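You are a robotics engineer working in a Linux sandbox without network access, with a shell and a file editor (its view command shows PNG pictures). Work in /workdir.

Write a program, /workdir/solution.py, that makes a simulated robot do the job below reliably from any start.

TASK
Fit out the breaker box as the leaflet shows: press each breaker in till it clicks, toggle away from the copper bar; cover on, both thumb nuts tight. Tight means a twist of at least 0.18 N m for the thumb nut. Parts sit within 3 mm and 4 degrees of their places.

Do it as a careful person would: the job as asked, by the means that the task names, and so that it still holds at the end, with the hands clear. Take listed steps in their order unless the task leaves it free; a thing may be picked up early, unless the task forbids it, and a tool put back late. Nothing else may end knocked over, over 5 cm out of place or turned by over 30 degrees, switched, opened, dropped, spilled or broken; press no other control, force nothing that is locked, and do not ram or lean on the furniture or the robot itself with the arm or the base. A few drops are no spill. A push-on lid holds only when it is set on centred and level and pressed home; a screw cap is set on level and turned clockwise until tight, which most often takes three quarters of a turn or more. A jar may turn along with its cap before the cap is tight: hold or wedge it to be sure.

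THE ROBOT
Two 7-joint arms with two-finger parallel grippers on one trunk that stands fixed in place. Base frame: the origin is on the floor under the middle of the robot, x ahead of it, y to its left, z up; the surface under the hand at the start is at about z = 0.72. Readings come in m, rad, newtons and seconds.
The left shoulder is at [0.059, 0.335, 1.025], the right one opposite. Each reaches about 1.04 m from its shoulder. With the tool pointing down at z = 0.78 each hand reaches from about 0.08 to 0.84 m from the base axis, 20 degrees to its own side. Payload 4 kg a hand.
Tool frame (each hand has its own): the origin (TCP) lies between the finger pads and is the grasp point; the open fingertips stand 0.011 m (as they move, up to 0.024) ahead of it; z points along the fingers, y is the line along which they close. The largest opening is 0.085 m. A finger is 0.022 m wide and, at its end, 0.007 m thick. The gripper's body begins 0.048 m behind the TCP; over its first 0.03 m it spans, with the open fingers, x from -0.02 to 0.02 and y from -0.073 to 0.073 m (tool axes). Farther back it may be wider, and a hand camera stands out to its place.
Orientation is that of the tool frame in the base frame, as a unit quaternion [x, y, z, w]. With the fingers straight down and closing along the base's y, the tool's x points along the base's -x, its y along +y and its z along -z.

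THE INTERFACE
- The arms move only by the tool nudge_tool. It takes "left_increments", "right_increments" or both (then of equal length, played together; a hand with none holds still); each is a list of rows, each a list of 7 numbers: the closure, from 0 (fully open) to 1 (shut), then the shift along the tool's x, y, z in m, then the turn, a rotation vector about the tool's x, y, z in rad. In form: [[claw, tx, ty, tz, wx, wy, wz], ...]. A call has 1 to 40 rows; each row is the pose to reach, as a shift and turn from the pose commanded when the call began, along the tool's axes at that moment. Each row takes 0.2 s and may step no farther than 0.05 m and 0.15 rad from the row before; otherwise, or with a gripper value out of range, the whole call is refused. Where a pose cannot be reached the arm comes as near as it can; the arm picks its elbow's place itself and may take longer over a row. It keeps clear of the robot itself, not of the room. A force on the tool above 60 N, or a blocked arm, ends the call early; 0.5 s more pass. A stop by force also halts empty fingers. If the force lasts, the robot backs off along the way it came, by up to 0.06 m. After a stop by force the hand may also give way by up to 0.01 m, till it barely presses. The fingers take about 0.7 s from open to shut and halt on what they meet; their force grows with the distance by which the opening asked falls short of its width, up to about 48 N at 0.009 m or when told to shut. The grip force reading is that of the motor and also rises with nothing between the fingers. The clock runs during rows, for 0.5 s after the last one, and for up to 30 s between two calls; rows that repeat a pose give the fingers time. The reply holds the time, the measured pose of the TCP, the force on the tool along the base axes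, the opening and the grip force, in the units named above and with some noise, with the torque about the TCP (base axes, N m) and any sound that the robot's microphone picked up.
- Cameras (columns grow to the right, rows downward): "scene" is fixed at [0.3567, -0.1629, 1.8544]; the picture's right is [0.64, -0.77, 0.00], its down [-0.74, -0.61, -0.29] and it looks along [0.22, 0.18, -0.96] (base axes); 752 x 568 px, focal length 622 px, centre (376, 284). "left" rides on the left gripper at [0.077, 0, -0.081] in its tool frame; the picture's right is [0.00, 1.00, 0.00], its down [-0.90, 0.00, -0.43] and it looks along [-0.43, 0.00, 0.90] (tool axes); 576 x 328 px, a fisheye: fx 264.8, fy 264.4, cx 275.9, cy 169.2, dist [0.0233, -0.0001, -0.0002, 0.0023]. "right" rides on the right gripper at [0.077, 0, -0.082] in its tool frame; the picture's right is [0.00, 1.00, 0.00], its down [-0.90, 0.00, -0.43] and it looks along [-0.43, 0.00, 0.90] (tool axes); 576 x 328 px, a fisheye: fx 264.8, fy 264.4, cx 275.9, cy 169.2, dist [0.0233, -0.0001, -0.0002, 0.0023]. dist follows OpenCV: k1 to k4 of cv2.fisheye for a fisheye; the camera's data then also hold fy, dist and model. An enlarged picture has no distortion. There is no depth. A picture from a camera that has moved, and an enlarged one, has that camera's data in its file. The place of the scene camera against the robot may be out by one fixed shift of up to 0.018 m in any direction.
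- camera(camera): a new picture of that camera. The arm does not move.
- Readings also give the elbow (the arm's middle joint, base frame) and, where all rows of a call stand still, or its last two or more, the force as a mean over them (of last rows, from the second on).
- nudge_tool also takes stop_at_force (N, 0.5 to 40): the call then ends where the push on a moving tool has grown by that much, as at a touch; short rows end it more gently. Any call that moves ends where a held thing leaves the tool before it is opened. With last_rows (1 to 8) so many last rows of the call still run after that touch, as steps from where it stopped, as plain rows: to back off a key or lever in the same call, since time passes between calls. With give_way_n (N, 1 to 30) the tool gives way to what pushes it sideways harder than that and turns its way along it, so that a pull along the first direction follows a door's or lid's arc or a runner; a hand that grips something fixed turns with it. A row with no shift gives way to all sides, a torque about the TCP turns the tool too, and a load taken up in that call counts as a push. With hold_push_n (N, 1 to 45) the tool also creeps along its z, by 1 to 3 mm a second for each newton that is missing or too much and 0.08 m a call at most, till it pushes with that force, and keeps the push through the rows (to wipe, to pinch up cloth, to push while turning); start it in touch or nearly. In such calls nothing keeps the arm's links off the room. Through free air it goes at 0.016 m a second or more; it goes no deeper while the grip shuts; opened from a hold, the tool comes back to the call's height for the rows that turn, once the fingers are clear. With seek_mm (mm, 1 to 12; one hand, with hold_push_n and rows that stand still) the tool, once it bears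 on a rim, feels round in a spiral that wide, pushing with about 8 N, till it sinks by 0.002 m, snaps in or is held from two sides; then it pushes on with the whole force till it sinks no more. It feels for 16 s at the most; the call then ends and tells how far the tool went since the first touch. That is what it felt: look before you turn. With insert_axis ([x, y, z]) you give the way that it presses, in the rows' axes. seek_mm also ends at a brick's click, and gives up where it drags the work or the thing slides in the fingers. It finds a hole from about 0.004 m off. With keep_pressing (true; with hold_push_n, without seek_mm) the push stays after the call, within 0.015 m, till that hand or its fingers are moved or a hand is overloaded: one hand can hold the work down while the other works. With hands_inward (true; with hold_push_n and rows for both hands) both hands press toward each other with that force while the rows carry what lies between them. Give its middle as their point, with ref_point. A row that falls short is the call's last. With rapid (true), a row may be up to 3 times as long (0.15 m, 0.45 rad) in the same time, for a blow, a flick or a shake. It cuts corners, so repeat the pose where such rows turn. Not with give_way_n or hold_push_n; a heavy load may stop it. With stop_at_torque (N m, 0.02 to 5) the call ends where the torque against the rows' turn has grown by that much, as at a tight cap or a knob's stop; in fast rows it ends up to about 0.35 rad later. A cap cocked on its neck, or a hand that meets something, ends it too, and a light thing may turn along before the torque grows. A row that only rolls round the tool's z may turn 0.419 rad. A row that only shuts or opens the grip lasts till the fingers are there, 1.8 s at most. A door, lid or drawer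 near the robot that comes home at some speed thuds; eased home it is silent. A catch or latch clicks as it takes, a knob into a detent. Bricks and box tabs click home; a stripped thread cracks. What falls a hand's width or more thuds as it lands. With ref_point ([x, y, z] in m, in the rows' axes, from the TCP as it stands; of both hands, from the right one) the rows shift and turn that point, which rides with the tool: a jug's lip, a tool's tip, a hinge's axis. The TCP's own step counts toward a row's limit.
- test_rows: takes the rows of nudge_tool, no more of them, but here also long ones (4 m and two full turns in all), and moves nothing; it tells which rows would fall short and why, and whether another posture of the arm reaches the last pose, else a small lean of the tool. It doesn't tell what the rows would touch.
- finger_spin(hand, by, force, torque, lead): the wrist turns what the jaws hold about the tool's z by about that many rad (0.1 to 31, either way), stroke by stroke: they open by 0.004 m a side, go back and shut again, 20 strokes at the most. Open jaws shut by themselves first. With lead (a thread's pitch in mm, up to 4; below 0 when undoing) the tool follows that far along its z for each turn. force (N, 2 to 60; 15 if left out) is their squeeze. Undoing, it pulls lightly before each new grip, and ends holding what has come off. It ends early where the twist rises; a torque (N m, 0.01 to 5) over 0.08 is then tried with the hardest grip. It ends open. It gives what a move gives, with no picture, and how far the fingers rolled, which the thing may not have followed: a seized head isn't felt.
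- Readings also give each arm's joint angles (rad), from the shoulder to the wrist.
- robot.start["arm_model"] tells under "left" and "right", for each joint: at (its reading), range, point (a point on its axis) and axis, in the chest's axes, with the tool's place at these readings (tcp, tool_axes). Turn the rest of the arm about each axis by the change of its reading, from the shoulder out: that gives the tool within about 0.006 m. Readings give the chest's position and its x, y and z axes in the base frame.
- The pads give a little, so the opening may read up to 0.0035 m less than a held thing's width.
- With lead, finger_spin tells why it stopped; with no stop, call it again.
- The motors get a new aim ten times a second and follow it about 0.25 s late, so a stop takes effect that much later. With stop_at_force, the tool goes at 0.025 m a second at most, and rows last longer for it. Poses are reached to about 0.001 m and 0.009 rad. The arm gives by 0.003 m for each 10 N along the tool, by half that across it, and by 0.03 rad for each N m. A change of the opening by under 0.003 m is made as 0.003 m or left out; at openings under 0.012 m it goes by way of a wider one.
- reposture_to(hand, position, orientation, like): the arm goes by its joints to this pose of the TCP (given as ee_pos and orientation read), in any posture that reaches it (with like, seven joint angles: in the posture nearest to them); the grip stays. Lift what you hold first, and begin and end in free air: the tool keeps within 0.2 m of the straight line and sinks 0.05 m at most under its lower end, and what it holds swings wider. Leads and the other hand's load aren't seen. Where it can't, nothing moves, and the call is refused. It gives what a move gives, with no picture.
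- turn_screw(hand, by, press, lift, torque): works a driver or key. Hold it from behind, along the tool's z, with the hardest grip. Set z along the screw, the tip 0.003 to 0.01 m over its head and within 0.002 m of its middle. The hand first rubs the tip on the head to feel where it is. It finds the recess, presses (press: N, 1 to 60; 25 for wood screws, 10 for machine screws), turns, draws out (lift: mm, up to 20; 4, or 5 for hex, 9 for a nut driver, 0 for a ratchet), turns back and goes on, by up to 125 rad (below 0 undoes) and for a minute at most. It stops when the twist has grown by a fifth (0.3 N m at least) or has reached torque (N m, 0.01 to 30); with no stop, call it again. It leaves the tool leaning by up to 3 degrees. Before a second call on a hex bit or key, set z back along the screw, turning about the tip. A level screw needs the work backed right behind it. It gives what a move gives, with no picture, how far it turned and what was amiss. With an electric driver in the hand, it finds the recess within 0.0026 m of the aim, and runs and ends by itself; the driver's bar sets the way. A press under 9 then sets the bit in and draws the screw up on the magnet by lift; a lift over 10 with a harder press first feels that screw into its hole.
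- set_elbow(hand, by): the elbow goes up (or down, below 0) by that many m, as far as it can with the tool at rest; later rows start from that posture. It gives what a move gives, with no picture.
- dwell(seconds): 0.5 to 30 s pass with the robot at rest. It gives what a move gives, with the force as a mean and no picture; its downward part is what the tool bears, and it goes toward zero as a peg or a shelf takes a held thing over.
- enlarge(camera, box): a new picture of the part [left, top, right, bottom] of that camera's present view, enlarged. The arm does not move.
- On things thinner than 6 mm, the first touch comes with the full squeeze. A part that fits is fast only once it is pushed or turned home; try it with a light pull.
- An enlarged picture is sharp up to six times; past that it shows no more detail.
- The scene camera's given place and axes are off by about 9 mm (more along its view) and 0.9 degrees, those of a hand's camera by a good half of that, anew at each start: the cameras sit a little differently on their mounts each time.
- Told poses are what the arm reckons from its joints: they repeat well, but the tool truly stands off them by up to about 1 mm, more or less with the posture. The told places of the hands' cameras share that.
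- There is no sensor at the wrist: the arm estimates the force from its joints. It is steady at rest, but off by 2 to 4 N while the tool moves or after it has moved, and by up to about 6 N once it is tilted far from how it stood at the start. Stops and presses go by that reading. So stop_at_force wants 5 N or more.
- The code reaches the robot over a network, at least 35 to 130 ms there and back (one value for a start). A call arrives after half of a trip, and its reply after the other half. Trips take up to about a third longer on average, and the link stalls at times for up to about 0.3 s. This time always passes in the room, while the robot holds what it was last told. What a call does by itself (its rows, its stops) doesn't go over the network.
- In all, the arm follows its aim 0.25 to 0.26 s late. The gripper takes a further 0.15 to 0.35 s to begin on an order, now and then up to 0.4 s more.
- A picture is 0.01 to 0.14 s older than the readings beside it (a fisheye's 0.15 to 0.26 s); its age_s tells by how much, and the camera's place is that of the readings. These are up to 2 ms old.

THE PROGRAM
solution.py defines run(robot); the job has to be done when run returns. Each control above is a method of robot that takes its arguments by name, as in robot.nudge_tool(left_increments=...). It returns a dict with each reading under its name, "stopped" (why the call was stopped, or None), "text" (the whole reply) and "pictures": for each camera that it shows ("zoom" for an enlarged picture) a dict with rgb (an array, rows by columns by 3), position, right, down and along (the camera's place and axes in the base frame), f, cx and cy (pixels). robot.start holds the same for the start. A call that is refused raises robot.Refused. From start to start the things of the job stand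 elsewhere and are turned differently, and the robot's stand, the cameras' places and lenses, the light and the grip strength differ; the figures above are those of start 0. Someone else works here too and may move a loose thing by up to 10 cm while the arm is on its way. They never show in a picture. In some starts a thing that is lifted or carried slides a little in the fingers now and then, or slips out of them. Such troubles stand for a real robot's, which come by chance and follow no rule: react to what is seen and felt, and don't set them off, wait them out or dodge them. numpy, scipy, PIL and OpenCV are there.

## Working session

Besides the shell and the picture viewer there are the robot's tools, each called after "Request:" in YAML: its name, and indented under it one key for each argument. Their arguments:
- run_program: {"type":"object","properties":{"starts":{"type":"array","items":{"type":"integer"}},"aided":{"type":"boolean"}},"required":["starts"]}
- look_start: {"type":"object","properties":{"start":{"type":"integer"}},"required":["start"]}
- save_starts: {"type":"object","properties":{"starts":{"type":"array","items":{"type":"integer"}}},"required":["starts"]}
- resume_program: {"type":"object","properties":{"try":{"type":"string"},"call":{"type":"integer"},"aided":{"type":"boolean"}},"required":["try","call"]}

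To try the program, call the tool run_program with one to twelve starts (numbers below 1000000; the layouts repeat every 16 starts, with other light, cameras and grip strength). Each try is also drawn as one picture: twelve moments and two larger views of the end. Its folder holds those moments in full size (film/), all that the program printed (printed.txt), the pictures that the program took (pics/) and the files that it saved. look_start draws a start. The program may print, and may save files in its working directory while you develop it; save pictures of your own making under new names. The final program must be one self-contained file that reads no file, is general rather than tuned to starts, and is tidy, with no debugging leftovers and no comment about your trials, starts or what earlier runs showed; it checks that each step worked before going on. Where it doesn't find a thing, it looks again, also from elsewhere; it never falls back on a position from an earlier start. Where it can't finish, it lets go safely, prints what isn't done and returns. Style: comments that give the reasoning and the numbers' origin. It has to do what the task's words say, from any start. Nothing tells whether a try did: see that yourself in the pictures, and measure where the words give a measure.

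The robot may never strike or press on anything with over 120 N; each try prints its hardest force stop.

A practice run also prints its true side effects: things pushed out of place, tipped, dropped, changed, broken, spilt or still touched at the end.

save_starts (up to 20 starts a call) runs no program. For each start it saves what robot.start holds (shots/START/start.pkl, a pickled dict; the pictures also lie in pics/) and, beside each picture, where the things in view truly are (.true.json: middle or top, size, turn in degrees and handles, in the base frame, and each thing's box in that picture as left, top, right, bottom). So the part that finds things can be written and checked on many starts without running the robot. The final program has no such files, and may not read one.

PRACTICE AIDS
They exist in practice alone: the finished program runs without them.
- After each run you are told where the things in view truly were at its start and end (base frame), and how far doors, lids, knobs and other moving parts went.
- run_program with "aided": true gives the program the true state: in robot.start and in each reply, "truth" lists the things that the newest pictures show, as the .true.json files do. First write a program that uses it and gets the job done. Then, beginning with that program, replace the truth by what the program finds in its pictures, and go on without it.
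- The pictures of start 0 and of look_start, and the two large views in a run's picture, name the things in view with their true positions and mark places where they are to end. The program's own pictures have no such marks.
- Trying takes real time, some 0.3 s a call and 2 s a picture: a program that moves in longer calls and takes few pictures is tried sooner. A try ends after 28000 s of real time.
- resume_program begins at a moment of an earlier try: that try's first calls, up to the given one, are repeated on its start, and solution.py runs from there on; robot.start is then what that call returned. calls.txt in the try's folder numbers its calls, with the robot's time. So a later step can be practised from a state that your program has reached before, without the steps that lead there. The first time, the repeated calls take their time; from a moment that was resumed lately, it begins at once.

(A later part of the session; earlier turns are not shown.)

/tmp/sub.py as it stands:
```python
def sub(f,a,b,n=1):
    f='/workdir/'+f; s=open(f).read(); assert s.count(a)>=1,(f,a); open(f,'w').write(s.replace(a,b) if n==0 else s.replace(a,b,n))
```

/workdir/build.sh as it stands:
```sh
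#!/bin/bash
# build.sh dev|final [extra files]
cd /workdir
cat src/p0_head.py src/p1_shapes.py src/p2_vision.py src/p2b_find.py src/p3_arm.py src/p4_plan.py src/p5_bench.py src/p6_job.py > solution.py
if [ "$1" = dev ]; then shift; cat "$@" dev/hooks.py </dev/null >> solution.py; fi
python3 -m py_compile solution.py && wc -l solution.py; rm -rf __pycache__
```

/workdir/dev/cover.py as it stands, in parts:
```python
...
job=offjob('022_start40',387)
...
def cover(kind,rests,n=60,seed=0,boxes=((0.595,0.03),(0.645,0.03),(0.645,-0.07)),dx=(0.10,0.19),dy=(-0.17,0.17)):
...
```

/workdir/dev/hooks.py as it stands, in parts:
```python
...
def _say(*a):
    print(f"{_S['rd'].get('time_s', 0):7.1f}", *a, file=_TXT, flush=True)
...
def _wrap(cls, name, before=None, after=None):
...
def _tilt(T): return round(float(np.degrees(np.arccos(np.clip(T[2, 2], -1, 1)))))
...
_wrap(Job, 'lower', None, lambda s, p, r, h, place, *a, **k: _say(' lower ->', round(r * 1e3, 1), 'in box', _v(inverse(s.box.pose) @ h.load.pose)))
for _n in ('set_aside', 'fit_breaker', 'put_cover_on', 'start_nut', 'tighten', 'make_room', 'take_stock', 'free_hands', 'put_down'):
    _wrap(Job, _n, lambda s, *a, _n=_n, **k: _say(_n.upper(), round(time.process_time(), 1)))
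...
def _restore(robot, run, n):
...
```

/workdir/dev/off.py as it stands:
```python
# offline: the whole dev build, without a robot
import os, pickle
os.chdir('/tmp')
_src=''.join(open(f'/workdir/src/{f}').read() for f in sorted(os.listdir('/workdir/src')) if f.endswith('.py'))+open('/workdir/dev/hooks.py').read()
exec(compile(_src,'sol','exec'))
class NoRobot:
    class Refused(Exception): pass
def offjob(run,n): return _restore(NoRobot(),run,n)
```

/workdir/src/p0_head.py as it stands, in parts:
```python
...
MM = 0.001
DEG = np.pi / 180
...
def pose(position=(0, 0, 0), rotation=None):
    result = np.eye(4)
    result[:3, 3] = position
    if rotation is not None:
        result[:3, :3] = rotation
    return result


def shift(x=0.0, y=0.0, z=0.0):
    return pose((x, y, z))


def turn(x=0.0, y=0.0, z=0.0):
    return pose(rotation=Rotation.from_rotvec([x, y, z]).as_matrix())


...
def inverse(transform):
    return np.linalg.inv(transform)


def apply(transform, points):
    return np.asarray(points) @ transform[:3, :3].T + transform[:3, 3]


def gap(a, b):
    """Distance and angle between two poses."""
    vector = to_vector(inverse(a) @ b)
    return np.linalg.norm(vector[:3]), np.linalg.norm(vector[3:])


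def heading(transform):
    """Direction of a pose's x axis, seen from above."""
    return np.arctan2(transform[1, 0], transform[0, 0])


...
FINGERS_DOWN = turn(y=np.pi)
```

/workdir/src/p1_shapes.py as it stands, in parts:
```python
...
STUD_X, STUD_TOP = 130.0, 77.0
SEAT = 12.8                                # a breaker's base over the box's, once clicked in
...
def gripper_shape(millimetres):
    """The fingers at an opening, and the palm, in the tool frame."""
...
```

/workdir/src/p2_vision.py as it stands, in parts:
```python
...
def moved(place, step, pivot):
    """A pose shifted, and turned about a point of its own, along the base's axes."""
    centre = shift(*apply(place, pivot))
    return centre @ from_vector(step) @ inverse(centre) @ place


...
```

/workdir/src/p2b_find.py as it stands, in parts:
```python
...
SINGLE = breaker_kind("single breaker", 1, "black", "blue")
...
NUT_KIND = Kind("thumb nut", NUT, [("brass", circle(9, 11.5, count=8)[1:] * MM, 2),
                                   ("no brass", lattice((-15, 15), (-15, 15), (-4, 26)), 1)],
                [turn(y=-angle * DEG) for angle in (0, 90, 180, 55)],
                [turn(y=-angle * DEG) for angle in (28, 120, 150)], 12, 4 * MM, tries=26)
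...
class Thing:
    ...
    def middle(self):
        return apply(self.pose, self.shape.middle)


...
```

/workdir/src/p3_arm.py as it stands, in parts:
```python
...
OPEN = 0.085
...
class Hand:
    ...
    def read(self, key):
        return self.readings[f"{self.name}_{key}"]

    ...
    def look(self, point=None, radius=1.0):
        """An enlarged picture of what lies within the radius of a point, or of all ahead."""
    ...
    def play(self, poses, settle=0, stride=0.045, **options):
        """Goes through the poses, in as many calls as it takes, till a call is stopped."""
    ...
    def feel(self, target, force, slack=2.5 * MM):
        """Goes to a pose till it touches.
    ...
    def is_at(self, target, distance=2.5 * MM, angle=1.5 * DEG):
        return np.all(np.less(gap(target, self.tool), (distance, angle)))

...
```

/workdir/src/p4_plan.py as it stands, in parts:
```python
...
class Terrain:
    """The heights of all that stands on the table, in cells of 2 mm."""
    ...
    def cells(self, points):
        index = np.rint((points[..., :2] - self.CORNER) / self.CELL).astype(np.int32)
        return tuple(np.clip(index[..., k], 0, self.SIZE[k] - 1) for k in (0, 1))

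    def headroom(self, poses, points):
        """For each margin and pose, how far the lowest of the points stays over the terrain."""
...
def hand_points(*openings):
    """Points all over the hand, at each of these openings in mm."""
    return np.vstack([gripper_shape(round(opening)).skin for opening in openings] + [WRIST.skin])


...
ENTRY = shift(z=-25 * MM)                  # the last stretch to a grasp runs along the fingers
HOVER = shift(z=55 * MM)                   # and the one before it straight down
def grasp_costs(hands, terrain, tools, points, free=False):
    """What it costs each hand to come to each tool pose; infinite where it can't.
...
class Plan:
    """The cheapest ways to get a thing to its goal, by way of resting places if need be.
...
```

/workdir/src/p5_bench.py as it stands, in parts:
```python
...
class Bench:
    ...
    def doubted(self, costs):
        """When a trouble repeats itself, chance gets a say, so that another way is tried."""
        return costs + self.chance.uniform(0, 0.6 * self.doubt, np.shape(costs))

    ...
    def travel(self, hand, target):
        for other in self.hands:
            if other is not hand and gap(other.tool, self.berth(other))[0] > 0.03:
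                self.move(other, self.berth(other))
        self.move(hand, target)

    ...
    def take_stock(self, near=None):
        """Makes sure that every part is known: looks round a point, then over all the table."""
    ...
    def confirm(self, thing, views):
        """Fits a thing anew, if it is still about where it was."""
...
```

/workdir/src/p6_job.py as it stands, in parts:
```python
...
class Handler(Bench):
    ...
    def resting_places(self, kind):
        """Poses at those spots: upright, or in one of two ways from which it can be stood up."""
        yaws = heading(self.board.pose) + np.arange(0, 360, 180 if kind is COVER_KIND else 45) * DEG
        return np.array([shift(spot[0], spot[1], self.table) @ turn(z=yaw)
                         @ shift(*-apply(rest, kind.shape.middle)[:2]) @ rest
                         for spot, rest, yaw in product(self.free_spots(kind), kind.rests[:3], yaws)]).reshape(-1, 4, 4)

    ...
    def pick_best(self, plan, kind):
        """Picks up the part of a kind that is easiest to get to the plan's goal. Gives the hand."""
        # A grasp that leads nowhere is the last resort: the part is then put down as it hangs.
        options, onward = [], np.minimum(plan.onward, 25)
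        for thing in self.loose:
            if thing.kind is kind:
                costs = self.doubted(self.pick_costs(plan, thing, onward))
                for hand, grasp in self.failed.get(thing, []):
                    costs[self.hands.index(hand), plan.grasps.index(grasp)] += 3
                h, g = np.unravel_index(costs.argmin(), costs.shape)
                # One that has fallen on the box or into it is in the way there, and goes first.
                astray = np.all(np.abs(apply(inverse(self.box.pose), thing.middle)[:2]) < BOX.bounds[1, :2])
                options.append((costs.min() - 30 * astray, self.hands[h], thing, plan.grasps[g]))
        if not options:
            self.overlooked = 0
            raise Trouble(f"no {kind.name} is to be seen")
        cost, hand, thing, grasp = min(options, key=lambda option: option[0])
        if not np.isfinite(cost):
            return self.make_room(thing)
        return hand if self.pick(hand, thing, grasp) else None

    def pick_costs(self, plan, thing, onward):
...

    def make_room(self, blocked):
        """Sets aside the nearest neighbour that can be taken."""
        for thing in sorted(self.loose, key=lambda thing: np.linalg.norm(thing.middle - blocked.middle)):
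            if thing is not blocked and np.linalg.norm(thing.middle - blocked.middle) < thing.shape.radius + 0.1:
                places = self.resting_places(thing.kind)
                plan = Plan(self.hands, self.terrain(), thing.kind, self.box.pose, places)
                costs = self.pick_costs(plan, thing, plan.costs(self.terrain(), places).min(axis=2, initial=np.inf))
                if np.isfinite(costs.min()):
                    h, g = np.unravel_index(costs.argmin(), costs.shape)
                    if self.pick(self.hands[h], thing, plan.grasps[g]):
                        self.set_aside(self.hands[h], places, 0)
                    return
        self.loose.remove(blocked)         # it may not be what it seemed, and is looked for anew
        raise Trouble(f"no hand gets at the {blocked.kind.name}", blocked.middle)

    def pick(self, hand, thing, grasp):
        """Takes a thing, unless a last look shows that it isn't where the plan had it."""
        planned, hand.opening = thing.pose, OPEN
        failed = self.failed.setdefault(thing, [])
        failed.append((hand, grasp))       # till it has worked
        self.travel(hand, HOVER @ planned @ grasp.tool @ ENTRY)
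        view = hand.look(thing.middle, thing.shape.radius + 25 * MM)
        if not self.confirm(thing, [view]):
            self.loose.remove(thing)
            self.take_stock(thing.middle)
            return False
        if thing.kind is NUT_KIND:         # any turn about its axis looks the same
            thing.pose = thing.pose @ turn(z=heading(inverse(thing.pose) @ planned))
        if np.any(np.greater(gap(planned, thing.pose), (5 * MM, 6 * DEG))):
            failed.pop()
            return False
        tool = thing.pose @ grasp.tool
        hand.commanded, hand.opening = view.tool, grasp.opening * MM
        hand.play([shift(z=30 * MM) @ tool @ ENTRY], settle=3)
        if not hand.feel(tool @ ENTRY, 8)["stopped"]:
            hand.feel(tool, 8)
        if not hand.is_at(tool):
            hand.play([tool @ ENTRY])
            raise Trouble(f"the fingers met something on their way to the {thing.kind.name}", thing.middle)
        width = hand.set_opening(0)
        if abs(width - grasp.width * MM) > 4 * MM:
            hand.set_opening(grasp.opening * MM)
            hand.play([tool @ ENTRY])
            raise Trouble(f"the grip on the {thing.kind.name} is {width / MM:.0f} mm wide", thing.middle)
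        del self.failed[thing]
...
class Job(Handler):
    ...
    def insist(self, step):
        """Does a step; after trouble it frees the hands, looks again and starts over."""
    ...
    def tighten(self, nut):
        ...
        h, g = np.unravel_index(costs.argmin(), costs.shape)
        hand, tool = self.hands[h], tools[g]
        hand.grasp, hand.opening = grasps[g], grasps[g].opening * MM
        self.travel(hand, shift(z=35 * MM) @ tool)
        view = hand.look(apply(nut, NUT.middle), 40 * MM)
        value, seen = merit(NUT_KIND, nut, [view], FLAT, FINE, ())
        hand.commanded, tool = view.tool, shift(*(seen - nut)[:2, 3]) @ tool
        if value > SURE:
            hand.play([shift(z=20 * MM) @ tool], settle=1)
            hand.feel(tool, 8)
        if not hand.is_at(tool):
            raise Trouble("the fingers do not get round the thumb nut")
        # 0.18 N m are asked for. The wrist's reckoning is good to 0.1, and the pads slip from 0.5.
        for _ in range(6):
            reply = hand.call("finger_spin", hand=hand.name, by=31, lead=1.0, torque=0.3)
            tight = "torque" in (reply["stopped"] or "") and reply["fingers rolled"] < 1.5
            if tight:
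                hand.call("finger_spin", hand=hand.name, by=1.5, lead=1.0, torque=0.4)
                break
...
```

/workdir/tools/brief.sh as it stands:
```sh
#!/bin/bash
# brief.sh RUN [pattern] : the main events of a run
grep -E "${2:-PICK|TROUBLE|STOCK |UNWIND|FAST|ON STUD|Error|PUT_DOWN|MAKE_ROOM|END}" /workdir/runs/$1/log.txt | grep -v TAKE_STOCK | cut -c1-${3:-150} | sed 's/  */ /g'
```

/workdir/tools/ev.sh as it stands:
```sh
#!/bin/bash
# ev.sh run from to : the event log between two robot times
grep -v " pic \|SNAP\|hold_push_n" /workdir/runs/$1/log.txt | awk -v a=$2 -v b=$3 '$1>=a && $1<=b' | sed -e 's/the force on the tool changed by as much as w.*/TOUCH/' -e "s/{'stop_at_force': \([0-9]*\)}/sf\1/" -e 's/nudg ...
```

```bash
cd /workdir && cat /tmp/sub.py; cat > /tmp/e1.py <<'E'
exec(open('/tmp/sub.py').read())
f='/workdir/src/p6_job.py'
sub(f,'''        if not np.isfinite(cost):
            return self.make_room(thing)
        return hand if self.pick(hand, thing, grasp) else None
''','''        if np.isfinite(cost):
            return hand if self.pick(hand, thing, grasp) else None
        if not self.drag_clear(plan, thing):
            self.make_room(thing)
''')
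sub(f,'''    def make_room(self, blocked):''','''    def drag_ways(self, plan, thing, terrain):
        """Ways to slide a thing to where it can be taken, as lists of shifts, the best first."""
        rays, ways = [turn(z=heading(self.box.pose) + angle)[:3, 0] for angle in np.arange(12) * 30 * DEG], []
        for ray, length in product(rays, (0.03, 0.06, 0.1, 0.15, 0.21)):
            # It may first have to come 2 cm off a wall.
            bent = [np.linspace(0, length, 7)[:, None] * ray + bend for bend in (0, *0.02 * np.array(rays[::3]))]
            rooms = [terrain.headroom([shift(*step) @ thing.pose for step in way], thing.shape.skin) for way in bent]
            crowding = [np.mean(room < -2 * MM) if room[0].min() > -2 * MM else np.inf for room in rooms]
            if np.isfinite(min(crowding)):
                ways.append((10 * min(crowding) + 10 * length, bent[np.argmin(crowding)]))
        rated = []
        for cost, way in ways:             # it swivels under the fingers by up to 40 degrees
            ends = np.array([moved(thing.pose, np.r_[way[-1], 0, 0, yaw * DEG], thing.shape.middle) for yaw in (0, 30, -30)])
            costs = (plan.costs(terrain, ends) + plan.onward[:, :, None]).min(axis=(0, 1))
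            if np.isfinite(costs[0]):
                rated.append((self.doubted(cost + np.minimum(costs, 25).mean()), way))
        return [way for _, way in sorted(rated, key=lambda pair: pair[0])]

    def drag_clear(self, plan, thing):
        """Slides a thing out of a corner that the open fingers don't get into. Tells whether there is a way.

        The shut fingers press on its top, and may lean any way for that.
        """
        terrain, own = self.terrain(thing), Terrain([thing], self.table)
        top, tools = np.r_[thing.middle[:2], own.heights[own.cells(thing.middle)]], []
        for lean, toward, yaw in product((10, 25, 40), *[np.arange(12) * 30 * DEG] * 2):
            tool = turn(z=toward) @ turn(y=lean * DEG) @ turn(z=yaw) @ FINGERS_DOWN
            tips = apply(tool, gripper_shape(0).corners)
            tools.append(shift(*top - tips[tips[:, 2] < tips[:, 2].min() + 1 * MM].mean(axis=0)) @ tool)
        for way in self.drag_ways(plan, thing, terrain)[:8] if top[2] > thing.middle[2] else ():
            costs = self.doubted(np.max([grasp_costs(self.hands, terrain, shift(*step) @ tools, hand_points(0))
                                         for step in (np.zeros(3), *way[::2])], axis=0))
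            if np.isfinite(costs.min()):
                h, k = np.unravel_index(costs.argmin(), costs.shape)
                if self.come_over(self.hands[h], thing, tools[k], 0):
                    self.drag(self.hands[h], thing, tools[k], way)
                return True
        return False

    def drag(self, hand, thing, tool, way):
        """The pads cling better than the board: under 9 N from above, a breaker slides with 2."""
        hand.play([shift(z=15 * MM) @ tool @ ENTRY, shift(z=15 * MM) @ tool], stride=0.015)
        hand.feel(shift(z=-6 * MM) @ tool, 6, 9 * MM)
        if hand.is_at(tool, 5 * MM):
            press = dict(hold_push_n=9, insert_axis=(-tool[2, :3]).tolist())
            hand.play([hand.commanded], settle=5, **press)
            hand.play([shift(*step) @ hand.commanded for step in way], stride=0.008, **press)
        hand.commanded = hand.tool
        hand.play([hand.commanded @ ENTRY, HOVER @ hand.commanded @ ENTRY], stride=0.02)
        self.loose.remove(thing)
        self.take_stock(thing.middle + (hand.tool - HOVER @ tool @ ENTRY)[:3, 3])

    def make_room(self, blocked):''')
sub(f,'''    def pick(self, hand, thing, grasp):
        """Takes a thing, unless a last look shows that it isn't where the plan had it."""
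        planned, hand.opening = thing.pose, OPEN
        failed = self.failed.setdefault(thing, [])
        failed.append((hand, grasp))       # till it has worked
        self.travel(hand, HOVER @ planned @ grasp.tool @ ENTRY)
        view = hand.look(thing.middle, thing.shape.radius + 25 * MM)
        if not self.confirm(thing, [view]):
            self.loose.remove(thing)
            self.take_stock(thing.middle)
            return False
        if thing.kind is NUT_KIND:         # any turn about its axis looks the same
            thing.pose = thing.pose @ turn(z=heading(inverse(thing.pose) @ planned))
        if np.any(np.greater(gap(planned, thing.pose), (5 * MM, 6 * DEG))):
            failed.pop()
            return False
        tool = thing.pose @ grasp.tool
        hand.commanded, hand.opening = view.tool, grasp.opening * MM
        hand.play([shift(z=30 * MM) @ tool @ ENTRY], settle=3)
        if not hand.feel(tool @ ENTRY, 8)["stopped"]:
            hand.feel(tool, 8)
''','''    def come_over(self, hand, thing, tool, opening):
        """Brings a hand over a pose at a thing. Tells whether a last look shows that where the plan had it."""
        planned, hand.opening = thing.pose, opening
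        self.travel(hand, HOVER @ tool @ ENTRY)
        view = hand.look(thing.middle, thing.shape.radius + 25 * MM)
        hand.commanded = view.tool
        if not self.confirm(thing, [view]):
            self.loose.remove(thing)
            self.take_stock(thing.middle)
            return False
        if thing.kind is NUT_KIND:         # any turn about its axis looks the same
            thing.pose = thing.pose @ turn(z=heading(inverse(thing.pose) @ planned))
        return np.all(np.less(gap(planned, thing.pose), (5 * MM, 6 * DEG)))

    def pick(self, hand, thing, grasp):
        """Takes a thing, unless it turns out to lie elsewhere."""
        failed = self.failed.setdefault(thing, [])
        failed.append((hand, grasp))       # till it has worked
        if not self.come_over(hand, thing, thing.pose @ grasp.tool, OPEN):
            failed.pop()
            return False
        tool, hand.opening = thing.pose @ grasp.tool, grasp.opening * MM
        hand.play([shift(z=30 * MM) @ tool @ ENTRY], settle=3)
        if not hand.feel(tool @ ENTRY, 8)["stopped"]:
            hand.commanded = hand.tool     # so that what the arm has missed by so far is made up
            hand.feel(tool, 8)
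''')
sub(f,'''            hand.play([shift(z=20 * MM) @ tool], settle=1)
            hand.feel(tool, 8)
''','''            hand.play([shift(z=20 * MM) @ tool], settle=2)
            hand.commanded = hand.tool
            hand.feel(tool, 8)
''')
sub('/workdir/dev/hooks.py',"for _n in ('set_aside',","_wrap(Job, 'drag', lambda s, h, t, tool, way: _say('DRAG', h.name, t.kind.name, t.middle * 1e3, way[0] * 1e3, way[-1] * 1e3, 'tooltilt', 180 - _tilt(tool), round(time.process_time(), 1)))\nfor _n in ('set_aside',")
E
python3 /tmp/e1.py; sed -i 's/PUT_DOWN|/PUT_DOWN|DRAG|/' tools/brief.sh
cat > /tmp/t21.py <<'E'
exec(open('/workdir/dev/cover.py').read())
def co(hand,thing,tool,o): co.r=(hand.name[0],180-_tilt(tool)); return True
job.come_over=co
def dr(hand,thing,tool,way): dr.r=((way[0]*1e3).round()[:2],(way[-1]*1e3).round()[:2])
job.drag=dr
for kind,rests in ((SINGLE,[1,2]),(NUT_KIND,[0])):
  for box in ((0.595,0.03),(0.645,0.03)):
    res=cover(kind,rests,n=24,boxes=[box])[0]
    seat=shift(z=SEAT*MM) if kind is not NUT_KIND else shift(-STUD_X*MM,0,STUD_TOP*MM)
    plan=Plan(job.hands,job.terrain(),kind,job.box.pose@seat,job.resting_places(kind))
    for v,th in res:
        if not np.isfinite(v):
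            job.loose.append(th); t0=time.time(); ok=job.drag_clear(plan,th); job.loose.remove(th)
            print((th.middle*1e3).round(),ok,*(co.r+dr.r if ok else ()),round(time.time()-t0,1),flush=True)
E
time python3 /tmp/t21.py
```

```text
def sub(f,a,b,n=1):
    f='/workdir/'+f; s=open(f).read(); assert s.count(a)>=1,(f,a); open(f,'w').write(s.replace(a,b) if n==0 else s.replace(a,b,n))
single breaker 0.595 0.03 plan s 2.0 grasps 82 inf 0.33 >20 0.00 mean 9.5 [(727, 54), (725, -7), (715, 72), (722, 88), (740, 5), (740, 40), (748, 48), (748, 148)]Traceback (most recent call last):
  File "/tmp/e1.py", line 3, in <module>
    sub(f,'''        if not np.isfinite(cost):
    ~~~^^^^^^^^^^^^^^^^^^^^^^^^^^^^^^^^^^^^^^^
                return self.make_room(thing)
                ^^^^^^^^^^^^^^^^^^^^^^^^^^^^
    ...<4 lines>...
                self.make_room(thing)
                ^^^^^^^^^^^^^^^^^^^^^
    ''')
    ^^^^
  File "<string>", line 2, in sub
FileNotFoundError: [Errno 2] No such file or directory: '/workdir//workdir/src/p6_job.py'
Traceback (most recent call last):
  File "/tmp/t21.py", line 13, in <module>
    job.loose.append(th); t0=time.time(); ok=job.drag_clear(plan,th); job.loose.remove(th)
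                                             ^^^^^^^^^^^^^^
AttributeError: 'Job' object has no attribute 'drag_clear'

real	0m7.952s
user	0m7.879s
sys	0m0.186s
```

```bash
cd /workdir && sed -i "s#'/workdir/src/p6_job.py'#'src/p6_job.py'#; s#'/workdir/dev/hooks.py'#'dev/hooks.py'#" /tmp/e1.py && python3 /tmp/e1.py && time timeout 560 python3 /tmp/t21.py
```

```text
single breaker 0.595 0.03 plan s 1.9 grasps 82 inf 0.33 >20 0.00 mean 9.5 [(727, 54), (725, -7), (715, 72), (722, 88), (740, 5), (740, 40), (748, 48), (748, 148)]
[727.  54. 744.] True l 10 [0. 0.] [ -0. 150.] 5.0
[725.  -7. 744.] True r 25 [20.  0.] [  20. -210.] 4.8
[715.  72. 744.] True l 10 [20.  0.] [ 20. 210.] 4.9
[722.  88. 744.] True l 10 [20.  0.] [ 20. 210.] 4.8
[740.   5. 744.] True r 25 [0. 0.] [ 26. -15.] 5.4
[740.  40. 744.] True l 10 [0. 0.] [ -0. 210.] 5.3
[748.  48. 744.] True l 25 [0. 0.] [ -0. 150.] 5.6
[748. 148. 744.] True l 10 [-0. 20.] [-15.  46.] 7.8
single breaker 0.645 0.03 plan s 2.0 grasps 82 inf 0.62 >20 0.00 mean 9.7 [(805, 80), (780, 199), (789, 162), (777, 54), (775, -7), (765, 72), (816, -59), (781, -73)]
[805.  80. 744.] True l 25 [0. 0.] [ -0. 210.] 5.7
[780. 199. 744.] True l 25 [0. 0.] [30.  0.] 9.4
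[789. 162. 744.] True l 25 [0. 0.] [26. 15.] 6.9
[777.  54. 744.] True l 25 [0. 0.] [ -0. 210.] 4.8
[775.  -7. 744.] True r 25 [20.  0.] [  20. -210.] 4.8
[765.  72. 744.] True l 25 [20.  0.] [ 20. 210.] 5.2
[816. -59. 744.] True r 25 [-20.   0.] [ -20. -150.] 5.3
[781. -73. 744.] True r 25 [0. 0.] [ 30. -52.] 5.4
[772.  88. 744.] True l 25 [20.  0.] [ 20. 210.] 4.6
[790.   5. 744.] True r 25 [0. 0.] [ 26. -15.] 5.1
[790.  40. 744.] True l 25 [0. 0.] [ -0. 210.] 5.0
[796. -52. 744.] True r 25 [0. 0.] [   0. -210.] 5.7
[798.  48. 744.] True l 25 [0. 0.] [ -0. 210.] 5.2
[801. 186. 744.] True l 10 [-0. 20.] [-182.  125.] 8.6
[798. 148. 744.] True l 25 [-0. 20.] [-50. 107.] 7.3
thumb nut 0.595 0.03 plan s 4.0 grasps 290 inf 0.12 >20 0.00 mean 3.6 [(696, 137), (722, 4), (703, 143)]
[696. 137. 740.] True l 10 [20.  0.] [20. 30.] 7.2
[722.   4. 740.] True l 10 [0. 0.] [ -0. 100.] 6.3
[703. 143. 740.] True l 10 [0. 0.] [15. 26.] 7.0
thumb nut 0.645 0.03 plan s 3.9 grasps 290 inf 0.33 >20 0.00 mean 4.6 [(746, 137), (761, 153), (772, 4), (756, 88), (753, 143), (767, 158), (775, -89), (754, 74)]
[746. 137. 740.] True l 10 [20.  0.] [ 20. 100.] 6.8
[761. 153. 740.] True l 25 [20.  0.] [-10.  52.] 8.0
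[772.   4. 740.] True r 25 [0. 0.] [ 15. -26.] 6.1
[756.  88. 740.] True l 10 [0. 0.] [ -0. 100.] 5.9
[753. 143. 740.] True l 10 [0. 0.] [-0. 60.] 7.3
[767. 158. 740.] True l 10 [0. 0.] [-30.  52.] 8.7
[775. -89. 740.] True r 25 [0. 0.] [30.  0.] 6.9
[754.  74. 740.] True l 10 [0. 0.] [ -0. 150.] 5.6
real	4m21.149s
user	4m20.230s
sys	0m0.758s
```

```bash
cd /workdir && cat > /tmp/e2.py <<'E'
exec(open('/tmp/sub.py').read())
f='src/p6_job.py'
sub(f,'''        terrain, own = self.terrain(thing), Terrain([thing], self.table)
        top, tools = np.r_[thing.middle[:2], own.heights[own.cells(thing.middle)]], []
''','''        terrain, own = self.terrain(thing), Terrain([thing], self.table)
        centre = apply(thing.pose, thing.shape.skin).mean(axis=0)
        top, tools = np.r_[centre[:2], own.heights[own.cells(centre)]], []
''')
sub(f,"if top[2] > thing.middle[2] else ()","if top[2] > centre[2] else ()")
E
python3 /tmp/e2.py; cat > /tmp/x1.py <<'E'

def _test(robot):
    job = _restore(robot, '022_start40', 387)
    job.insist(job.steps[0][1])
E
./build.sh dev /tmp/x1.py
```

```text
2077 solution.py
```

Request:
resume_program:
  try: "022_start40"
  call: 387

```text
start 40: the program ran to its end; ended at 983 s after 73 calls; force stops 0; side effects: none; picture: runs/024_start40/film.png
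truly, at the start (base frame, m): breaker cover middle [0.595, -0.31, 0.753], turned -90.0 degrees; double breaker middle [0.748, 0.414, 0.757], turned 44.0 degrees; ground-fault breaker middle [0.743, 0.333, 0.744], turned -42.0 degrees; single breaker middle [0.731, 0.094, 0.744], turned 179.0 degrees; single breaker middle [0.462, 0.302, 0.741], turned -180.0 degrees; ground-fault breaker middle [0.736, 0.19, 0.744], turned 137.0 degrees; single breaker middle [0.639, 0.446, 0.744], turned -25.0 degrees; single breaker middle [0.737, -0.02, 0.744], turned -135.0 degrees; thumb nut middle [0.793, -0.318, 0.74], turned 94.0 degrees; thumb nut middle [0.721, -0.24, 0.74], turned -15.0 degrees; breaker box middle [0.595, 0.03, 0.771], turned -90.0 degrees; breaker box kit board middle [0.64, -0.01, 0.73], turned -90.0 degrees; breaker box leaflet middle [0.903, -0.01, 0.853], turned -90.0 degrees
truly, at the end (base frame, m): breaker cover middle [0.595, -0.31, 0.753], turned -90.0 degrees; double breaker middle [0.596, 0.106, 0.782], turned -90.0 degrees; ground-fault breaker middle [0.596, 0.068, 0.782], turned -90.0 degrees; single breaker middle [0.596, -0.033, 0.782], turned -90.0 degrees; single breaker middle [0.596, 0.043, 0.782], turned -90.0 degrees; ground-fault breaker middle [0.596, -0.008, 0.782], turned -90.0 degrees; single breaker middle [0.596, 0.017, 0.782], turned -90.0 degrees; single breaker middle [0.596, -0.059, 0.782], turned -90.0 degrees; thumb nut middle [0.793, -0.318, 0.74], turned 94.0 degrees; thumb nut middle [0.721, -0.24, 0.74], turned -15.0 degrees; breaker box middle [0.596, 0.03, 0.771], turned -90.0 degrees; breaker box kit board middle [0.64, -0.01, 0.73], turned -90.0 degrees; breaker box leaflet middle [0.903, -0.01, 0.853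], turned -90.0 degrees
```

```bash
cd /workdir && tools/ev.sh 024_start40 0 9999 | head -40
```

```text
 0.0 FIT_BREAKER 0.9
 843.9 confirm single True 0.98 2 [0.98, 0.9] [-0.7 -0.7 0.9 0. 2.6 0.1]
 843.9 DRAG left single [737.3 -18.8 745.3] [0. 0. 0.] [26. 15. 0.] tooltilt 25 8.4
 847.5 #394 l sf6 p [735.1 -23.3 782.9] F [-0.2 0.5 2.3] w 0.0 row 2  TOUCH
 852.8 TAKE_STOCK 8.5
 861.5 box True 0.89 0.89 5 [-0.3 -0.1 -0. -0.1]
 861.5 confirm cover True 0.92 2 [0.92, 0.92] [ 1.6 -1.9 -1.5 0. -0. -0.2]
 861.5 confirm thumb nut True 0.96 89 [0.96, 0.96] [-1.1 0.6 -0.2 -0. -0. 0. ]
 861.5 confirm thumb nut True 0.98 97 [0.98, 0.98] [-1.1 0.4 0.1 -0. 0. -0.1]
 861.5 confirm single True 0.91 2 [0.91, 0.91] [-0.2 0. 0. 0. 0.4 0. ]
 861.5 STOCK [('cov', [593, -312, 752], 0), ('thu', [792, -318, 740], 0), ('thu', [721, -239, 740], 0), ('sin', [761, -1, 744], 90)] missing []
 861.5 PICK right single [760.9 -0.8 744.2] tilt 90 width 74 final False fwd [-0.9 0. 0.3] tooltilt 20
 878.4 confirm single True 0.94 2 [0.94, 0.88] [ 2. 0.6 -0.4 0.4 -0.6 -0.2]
 881.9 #408 r sf8 p [749. -14.2 777.5] F [0.6 1.2 0.3] w 85.2 
 883.7 #409 r sf8 p [753.9 -8.8 753.8] F [ 1.6 0.5 -0.2] w 85.2 
 887.6 #411 r sf20 p [754.1 -8.5 789.3] F [ 1.9 0.1 -2.1] w 74.1 
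 887.6 hold True 0.93 0.93 1 [ 0.5 0. 1.2 0.1 -0.2 -0.1]
 887.6 SET_ASIDE 14.2
 893.1 hold True 0.98 0.98 1 [ 0.6 0.1 1. 0.2 -0.2 -0.1]
 895.2 #416 r sf6 p [377. -2.4 742.5] F [ 0.2 -0.3 0.6] w 74.1 row 2  TOUCH
 895.2 lower -> 3.6 in box [ 14. -237.4 2.2 -100.7 -41.6 -101.1]
 898.5 PICK left single [384.5 -10.4 731.7] tilt 90 width 74 final False fwd [-0.8 -0. -0.6] tooltilt 35
 911.1 confirm single True 0.95 2 [0.95, 0.95] [ 0.5 -0. 1.4 -0.4 0. 0. ]
 914.5 #424 l sf8 p [391.9 -18.1 761.6] F [1.7 1.8 1.8] w 85.2 
 916.3 #425 l sf8 p [383.4 -9. 740.4] F [2.2 1.6 1.8] w 85.2 
 920.5 #427 l sf20 p [383.8 -9.2 775.6] F [ 2.5 1.4 -2.5] w 74.1 
 920.5 hold True 0.98 0.98 1 [-1.4 0.1 0.4 0.2 -0.1 -0. ]
 920.5 SET_ASIDE 16.4
 926.7 hold False 0.29 0.53 140 [-1.4 0.1 0.4 0.2 -0.1 -0. ]
 930.6 #432 l sf6 p [389.9 174.9 759.4] F [0.9 1. 2.5] w 74.7 row 2  TOUCH
 931.6 #433 l sf6 p [390. 175.1 759.4] F [0.8 0.3 3.1] w 74.7 row 2  TOUCH
 932.6 #434 l sf6 p [390.1 175.3 759.4] F [0.9 0.3 2.1] w 74.7 row 2  TOUCH
 932.6 lower -> 5.7 in box [-139.2 -211.5 -7.7 -0.3 -0.1 135. ]
 936.0 PICK right single [384.6 169.6 756.8] tilt 0 width 40 final True fwd [ 0. 0. -1.] tooltilt 0
 947.8 confirm single True 0.07 36 [0.94, 0.94] [-21.9 -1.7 0.9 0. 0. 4.2]
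 947.8 PICK right single [370.3 152.8 757.7] tilt 0 width 40 final True fwd [ 0. 0. -1.] tooltilt 0
 951.5 confirm single True 0.93 2 [0.93, 0.93] [-0.4 0.2 0.2 -0. 0. -0.1]
 955.0 #444 r sf8 p [369.6 152.7 820.7] F [0.9 1.4 0.7] w 54.0 
 956.8 #445 r sf8 p [369.7 153.1 795.5] F [0.2 0.4 0.7] w 54.0 
 960.7 #447 r sf20 p [369.7 152.8 831.2] F [ 1.1 1. -1.2] w 39.9 
```

```bash
cd /workdir && grep -n " pic \|hold" runs/024_start40/log.txt | awk '$2>918 && $2<950'; cat tools/show.py
```

```text
37:  920.5 #428 pic 7 l check_hold g
38:  920.5  hold True 0.98 0.98 1 [-1.4  0.1  0.4  0.2 -0.1 -0. ]
40:  926.7 #431 pic 8 l check_hold g
41:  926.7  hold False 0.29 0.53 140 [-1.4  0.1  0.4  0.2 -0.1 -0. ]
47:  947.8 #440 pic 9 r come_over pick
# show.py run cols width idx... : logged pictures with what the program believed before each
exec(open('/workdir/dev/lib.py').read())
L=logs(sys.argv[1]); ims=[]
for i in sys.argv[4:]:
    plain=i.endswith('p'); i=int(i.rstrip('p')); e=L[i]; v=logview(e)
    items=[(KINDS[e['load']].shape,v.tool@e['hold'])] if e['load'] else []
    items+=[(t.shape,t.pose) for t in v.things]
    ims.append(label(draw(v,[] if plain else items,2),f"{i} {e['who'][-2]}"))
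tile(ims,int(sys.argv[2]),int(sys.argv[3]))
```

```bash
cd /workdir && python3 tools/show.py 024_start40 3 450 7 8 9
```

```text
(no output)
```

View /tmp/m.png

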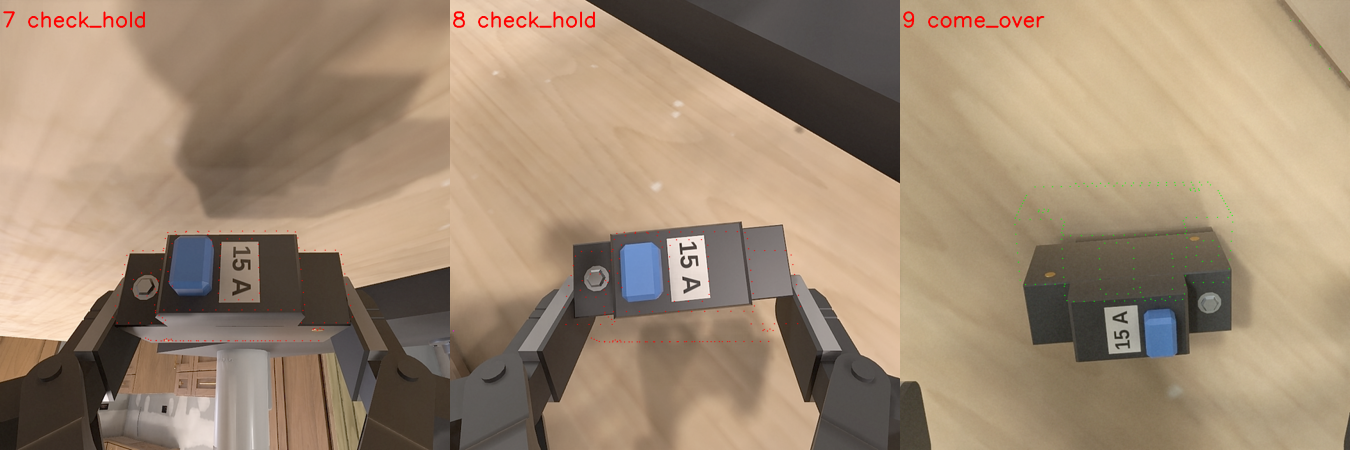

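```bash
cd /workdir && rm -rf runs/0[01]*/pics runs/02*/pics; ./build.sh dev; df -h /workdir | tail -1
```

```text
2073 solution.py
/dev/vda        252G  2.8G   79G   4% /
```

Request:
run_program:
  starts: [38,43,44,45,46,47]

```text
start 38: the program ran to its end; ended at 11624 s after 6004 calls; force stops 0; side effects: none; picture: runs/025_start38/film.png
truly, at the start (base frame, m): breaker cover middle [0.595, -0.41, 0.753], turned -90.0 degrees; double breaker middle [0.462, 0.334, 0.754], turned -180.0 degrees; ground-fault breaker middle [0.587, 0.389, 0.74], turned 90.0 degrees; single breaker middle [0.462, 0.171, 0.741], turned -180.0 degrees; single breaker middle [0.714, 0.121, 0.744], turned 40.0 degrees; ground-fault breaker middle [0.722, 0.038, 0.744], turned -23.0 degrees; single breaker middle [0.706, 0.392, 0.74], turned 90.0 degrees; single breaker middle [0.793, 0.169, 0.744], turned -13.0 degrees; thumb nut middle [0.765, -0.476, 0.74], turned 45.0 degrees; thumb nut middle [0.724, -0.219, 0.74], turned 41.0 degrees; breaker box middle [0.595, -0.07, 0.771], turned -90.0 degrees; breaker box kit board middle [0.64, -0.11, 0.73], turned -90.0 degrees; breaker box leaflet middle [0.902, -0.11, 0.853], turned -90.0 degrees
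truly, at the end (base frame, m): breaker cover middle [0.596, -0.411, 0.753], turned -90.0 degrees; double breaker middle [0.596, 0.005, 0.782], turned -90.0 degrees; ground-fault breaker middle [0.596, -0.033, 0.782], turned -90.0 degrees; single breaker middle [0.596, -0.083, 0.782], turned -90.0 degrees; single breaker middle [0.596, -0.134, 0.782], turned -90.0 degrees; ground-fault breaker middle [0.596, -0.109, 0.782], turned -90.0 degrees; single breaker middle [0.596, -0.058, 0.782], turned -90.0 degrees; single breaker middle [0.519, 0.191, 0.744], turned -179.0 degrees; thumb nut middle [0.766, -0.477, 0.74], turned 45.0 degrees; thumb nut middle [0.725, -0.22, 0.74], turned 41.0 degrees
Trouble: the double breaker would not be held the right way.
Trouble: the double breaker would not be held the right way.
Trouble: the double breaker would not be held the right way.
Trouble: the double breaker would not be held the right way.
Trouble: the double breaker would not be held the right way.
Trouble: the double breaker would not be held the right way.
Trouble: the double breaker would not be held the right way.
Trouble: the double breaker would not be held the right way.
Trouble: the double breaker would not be held the right way.
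Trouble: the double breaker touched down too early.
Trouble: the ground-fault breaker touched down too early.
Trouble: the single breaker touched down too early.
Trouble: the single breaker touched down too early.
Trouble: the single breaker touched down too early.
Trouble: the ground-fault breaker touched down too early.
Trouble: the ground-fault breaker touched down too early.
Trouble: the single breaker touched down too early.
Trouble: the single breaker touched down too early.
Trouble: the single breaker touched down too early.
Trouble: the single breaker would not be held the right way.
Trouble: the single breaker would not be held the right way.
Trouble: the single breaker would not be held the right way.
Trouble: the single breaker would not be held the right way.
Trouble: the single breaker would not be held the right way.
Trouble: the single breaker would not be held the right way.
Trouble: the single breaker would not be held the right way.
Trouble: the single breaker would not be held the right way.
Trouble: the single breaker would not be held the right way.
Trouble: the single breaker would not be held the right way.
Trouble: the single breaker would not be held the right way.
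Trouble: the single breaker would not be held the right way.
Trouble: the single breaker would not be held the right way.
Not done: the single breaker in place 7, the cover, the left thumb nut, the right thumb nut

start 43: the program ran to its end; ended at 4443 s after 1963 calls; force stops 0; side effects: none; picture: runs/025_start43/film.png
truly, at the start (base frame, m): breaker cover middle [0.595, -0.41, 0.753], turned -90.0 degrees; double breaker middle [0.769, 0.339, 0.757], turned -150.0 degrees; ground-fault breaker middle [0.6, 0.215, 0.744], turned 177.0 degrees; single breaker middle [0.831, 0.188, 0.739], turned 0.0 degrees; single breaker middle [0.603, 0.396, 0.739], turned 90.0 degrees; ground-fault breaker middle [0.651, 0.121, 0.744], turned 84.0 degrees; single breaker middle [0.732, 0.228, 0.744], turned -99.0 degrees; single breaker middle [0.731, -0.127, 0.744], turned 157.0 degrees; thumb nut middle [0.746, -0.213, 0.74], turned -70.0 degrees; thumb nut middle [0.767, -0.435, 0.74], turned 95.0 degrees; breaker box middle [0.595, -0.07, 0.771], turned -90.0 degrees; breaker box kit board middle [0.64, -0.11, 0.73], turned -90.0 degrees; breaker box leaflet middle [0.902, -0.11, 0.853], turned -90.0 degrees
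truly, at the end (base frame, m): breaker cover middle [0.596, -0.07, 0.811], turned -90.0 degrees; double breaker middle [0.596, 0.006, 0.782], turned -90.0 degrees; ground-fault breaker middle [0.596, -0.032, 0.782], turned -90.0 degrees; single breaker middle [0.596, -0.133, 0.782], turned -90.0 degrees; single breaker middle [0.596, -0.083, 0.782], turned -90.0 degrees; ground-fault breaker middle [0.596, -0.108, 0.782], turned -90.0 degrees; single breaker middle [0.596, -0.057, 0.782], turned -90.0 degrees; single breaker middle [0.596, -0.159, 0.782], turned -90.0 degrees; thumb nut middle [0.595, -0.199, 0.809], turned 70.0 degrees; thumb nut middle [0.596, 0.059, 0.809], turned 97.0 degrees
Trouble: the double breaker slipped in the left hand.
Trouble: the single breaker slipped in the left hand.
Trouble: the ground-fault breaker slipped in the left hand.
Trouble: the ground-fault breaker slipped in the left hand.
Trouble: the single breaker slipped in the left hand.
Trouble: the single breaker would not be held the right way.
Trouble: the single breaker would not be held the right way.
Trouble: the single breaker would not be held the right way.
Trouble: the single breaker would not be held the right way.
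Trouble: the box is not where it was.
Trouble: the thumb nut has slid in the fingers.
Trouble: the box is not where it was.
Trouble: the box is not where it was.
Trouble: the thumb nut slipped in the right hand.
Trouble: the thumb nut has slid in the fingers.
Trouble: the box is not where it was.
Trouble: the box is not where it was.
Trouble: the box is not where it was.
Trouble: the thumb nut slipped in the left hand.
Trouble: the thumb nut slipped in the left hand.
Done.

start 44: the program ran to its end; ended at 1327 s after 483 calls; force stops 0; side effects: none; picture: runs/025_start44/film.png
truly, at the start (base frame, m): breaker cover middle [0.595, -0.41, 0.753], turned -90.0 degrees; double breaker middle [0.709, 0.387, 0.753], turned 90.0 degrees; ground-fault breaker middle [0.634, 0.158, 0.744], turned 6.0 degrees; single breaker middle [0.787, 0.201, 0.744], turned -11.0 degrees; single breaker middle [0.722, 0.292, 0.744], turned -16.0 degrees; ground-fault breaker middle [0.737, -0.032, 0.744], turned -97.0 degrees; single breaker middle [0.642, 0.27, 0.744], turned -114.0 degrees; single breaker middle [0.713, 0.185, 0.744], turned -96.0 degrees; thumb nut middle [0.743, -0.146, 0.74], turned 172.0 degrees; thumb nut middle [0.762, -0.372, 0.74], turned -133.0 degrees; breaker box middle [0.595, -0.07, 0.771], turned -90.0 degrees; breaker box kit board middle [0.64, -0.11, 0.73], turned -90.0 degrees; breaker box leaflet middle [0.903, -0.11, 0.853], turned -90.0 degrees
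truly, at the end (base frame, m): breaker cover middle [0.597, -0.07, 0.811], turned -90.0 degrees; double breaker middle [0.596, 0.007, 0.782], turned -90.0 degrees; ground-fault breaker middle [0.596, -0.108, 0.782], turned -90.0 degrees; single breaker middle [0.596, -0.082, 0.782], turned -90.0 degrees; single breaker middle [0.596, -0.158, 0.782], turned -90.0 degrees; ground-fault breaker middle [0.596, -0.031, 0.782], turned -90.0 degrees; single breaker middle [0.596, -0.057, 0.782], turned -90.0 degrees; single breaker middle [0.596, -0.133, 0.782], turned -90.0 degrees; thumb nut middle [0.596, -0.198, 0.809], turned 65.0 degrees; thumb nut middle [0.596, 0.06, 0.809], turned -122.0 degrees
Trouble: the single breaker slipped in the left hand.
Trouble: the cover slipped in the right hand.
Done.

start 45: the program ran to its end; ended at 1430 s after 522 calls; force stops 0; side effects: none; picture: runs/025_start45/film.png
truly, at the start (base frame, m): breaker cover middle [0.595, -0.41, 0.753], turned -90.0 degrees; double breaker middle [0.692, 0.251, 0.757], turned 26.0 degrees; ground-fault breaker middle [0.604, 0.188, 0.744], turned -152.0 degrees; single breaker middle [0.628, 0.39, 0.74], turned 90.0 degrees; single breaker middle [0.662, 0.124, 0.744], turned -95.0 degrees; ground-fault breaker middle [0.461, 0.083, 0.74], turned -180.0 degrees; single breaker middle [0.458, 0.204, 0.739], turned 180.0 degrees; single breaker middle [0.8, 0.177, 0.744], turned 0.0 degrees; thumb nut middle [0.75, -0.223, 0.74], turned 164.0 degrees; thumb nut middle [0.811, -0.385, 0.733], turned -147.0 degrees; breaker box middle [0.595, -0.07, 0.771], turned -90.0 degrees; breaker box kit board middle [0.64, -0.11, 0.73], turned -90.0 degrees; breaker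 box leaflet middle [0.902, -0.11, 0.853], turned -90.0 degrees
truly, at the end (base frame, m): breaker cover middle [0.595, -0.071, 0.811], turned -90.0 degrees; double breaker middle [0.596, 0.006, 0.782], turned -90.0 degrees; ground-fault breaker middle [0.596, -0.108, 0.782], turned -90.0 degrees; single breaker middle [0.596, -0.083, 0.782], turned -90.0 degrees; single breaker middle [0.596, -0.057, 0.782], turned -90.0 degrees; ground-fault breaker middle [0.596, -0.032, 0.782], turned -90.0 degrees; single breaker middle [0.596, -0.133, 0.782], turned -90.0 degrees; single breaker middle [0.596, -0.159, 0.782], turned -90.0 degrees; thumb nut middle [0.596, 0.059, 0.809], turned 171.0 degrees; thumb nut middle [0.596, -0.199, 0.809], turned 57.0 degrees
Done.

start 46: the program ran to its end; ended at 1566 s after 693 calls; force stops 1, the hardest at 92 N; side effects: none; picture: runs/025_start46/film.png
truly, at the start (base frame, m): breaker cover middle [0.595, -0.36, 0.753], turned -90.0 degrees; double breaker middle [0.821, 0.27, 0.753], turned 0.0 degrees; ground-fault breaker middle [0.489, 0.263, 0.744], turned 47.0 degrees; single breaker middle [0.675, 0.283, 0.744], turned 130.0 degrees; single breaker middle [0.582, 0.45, 0.739], turned 90.0 degrees; ground-fault breaker middle [0.722, -0.036, 0.744], turned -168.0 degrees; single breaker middle [0.56, 0.257, 0.769], turned 30.0 degrees; single breaker middle [0.706, 0.395, 0.744], turned 144.0 degrees; thumb nut middle [0.833, -0.363, 0.728], turned -21.0 degrees; thumb nut middle [0.739, -0.153, 0.74], turned -122.0 degrees; breaker box middle [0.595, -0.02, 0.771], turned -90.0 degrees; breaker box kit board middle [0.64, -0.06, 0.73], turned -90.0 degrees; breaker box leaflet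 middle [0.903, -0.06, 0.853], turned -90.0 degrees
truly, at the end (base frame, m): breaker cover middle [0.544, 0.013, 0.811], turned -63.0 degrees; double breaker middle [0.509, 0.08, 0.782], turned -63.0 degrees; ground-fault breaker middle [0.526, 0.046, 0.782], turned -63.0 degrees; single breaker middle [0.572, -0.045, 0.782], turned -64.0 degrees; single breaker middle [0.549, 0.001, 0.782], turned -63.0 degrees; ground-fault breaker middle [0.56, -0.022, 0.782], turned -63.0 degrees; single breaker middle [0.537, 0.024, 0.782], turned -63.0 degrees; single breaker middle [0.583, -0.067, 0.782], turned -63.0 degrees; thumb nut middle [0.833, -0.363, 0.728], turned -21.0 degrees; thumb nut middle [0.485, 0.127, 0.815], turned 120.0 degrees
Trouble: the single breaker slipped in the right hand.
Trouble: the single breaker slipped in the right hand.
Trouble: the thumb nut is not on its stud.
Trouble: the thumb nut is not on its stud.
Trouble: the thumb nut is not on its stud.
Trouble: the thumb nut is caught on something.
Trouble: the thumb nut is caught on something.
Trouble: the thumb nut is caught on something.
Trouble: the thumb nut is caught on something.
Trouble: the thumb nut is caught on something.
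Trouble: the thumb nut is caught on something.
Trouble: the thumb nut is caught on something.
Trouble: the thumb nut is caught on something.
Trouble: the thumb nut is caught on something.
Trouble: the thumb nut is caught on something.
Trouble: the thumb nut is caught on something.
Not done: the left thumb nut, the right thumb nut

start 47: the program ran to its end; ended at 5839 s after 3160 calls; force stops 0; side effects: none; picture: runs/025_start47/film.png
truly, at the start (base frame, m): breaker cover middle [0.595, -0.36, 0.753], turned -90.0 degrees; double breaker middle [0.703, 0.394, 0.757], turned -177.0 degrees; ground-fault breaker middle [0.494, 0.213, 0.744], turned 105.0 degrees; single breaker middle [0.624, 0.28, 0.744], turned 78.0 degrees; single breaker middle [0.568, 0.395, 0.744], turned -51.0 degrees; ground-fault breaker middle [0.768, 0.228, 0.744], turned 3.0 degrees; single breaker middle [0.762, 0.396, 0.769], turned -169.0 degrees; single breaker middle [0.756, -0.123, 0.744], turned 14.0 degrees; thumb nut middle [0.765, -0.431, 0.74], turned -167.0 degrees; thumb nut middle [0.78, -0.383, 0.74], turned -111.0 degrees; breaker box middle [0.595, -0.02, 0.771], turned -90.0 degrees; breaker box kit board middle [0.64, -0.06, 0.73], turned -90.0 degrees; breaker box leaflet middle [0.903, -0.06, 0.853], turned -90.0 degrees
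truly, at the end (base frame, m): breaker cover middle [0.595, -0.36, 0.753], turned -90.0 degrees; double breaker middle [0.796, 0.448, 0.752], turned 90.0 degrees; ground-fault breaker middle [0.495, 0.214, 0.744], turned 105.0 degrees; single breaker middle [0.625, 0.28, 0.744], turned 90.0 degrees; single breaker middle [0.568, 0.395, 0.744], turned -52.0 degrees; ground-fault breaker middle [0.768, 0.228, 0.744], turned 2.0 degrees; single breaker middle [0.855, 0.388, 0.732], turned 120.0 degrees; single breaker middle [0.756, -0.123, 0.744], turned 13.0 degrees; thumb nut middle [0.765, -0.431, 0.74], turned -167.0 degrees; thumb nut middle [0.78, -0.383, 0.74], turned -111.0 degrees
Trouble: the double breaker would not be held the right way.
Trouble: the double breaker would not be held the right way.
Trouble: the double breaker would not be held the right way.
Trouble: the double breaker would not be held the right way.
Trouble: the double breaker would not be held the right way.
Trouble: the double breaker would not be held the right way.
Trouble: the double breaker would not be held the right way.
Trouble: the double breaker would not be held the right way.
Trouble: the double breaker would not be held the right way.
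Trouble: the double breaker would not be held the right way.
Trouble: the double breaker would not be held the right way.
Trouble: the double breaker would not be held the right way.
Trouble: the double breaker would not be held the right way.
Trouble: the double breaker would not be held the right way.
Not done: the double breaker in place 1, the ground-fault breaker in place 2, the single breaker in place 3, the single breaker in place 4, the ground-fault breaker in place 5, the single breaker in place 6, the single breaker in place 7, the cover, the left thumb nut, the right thumb nut
```

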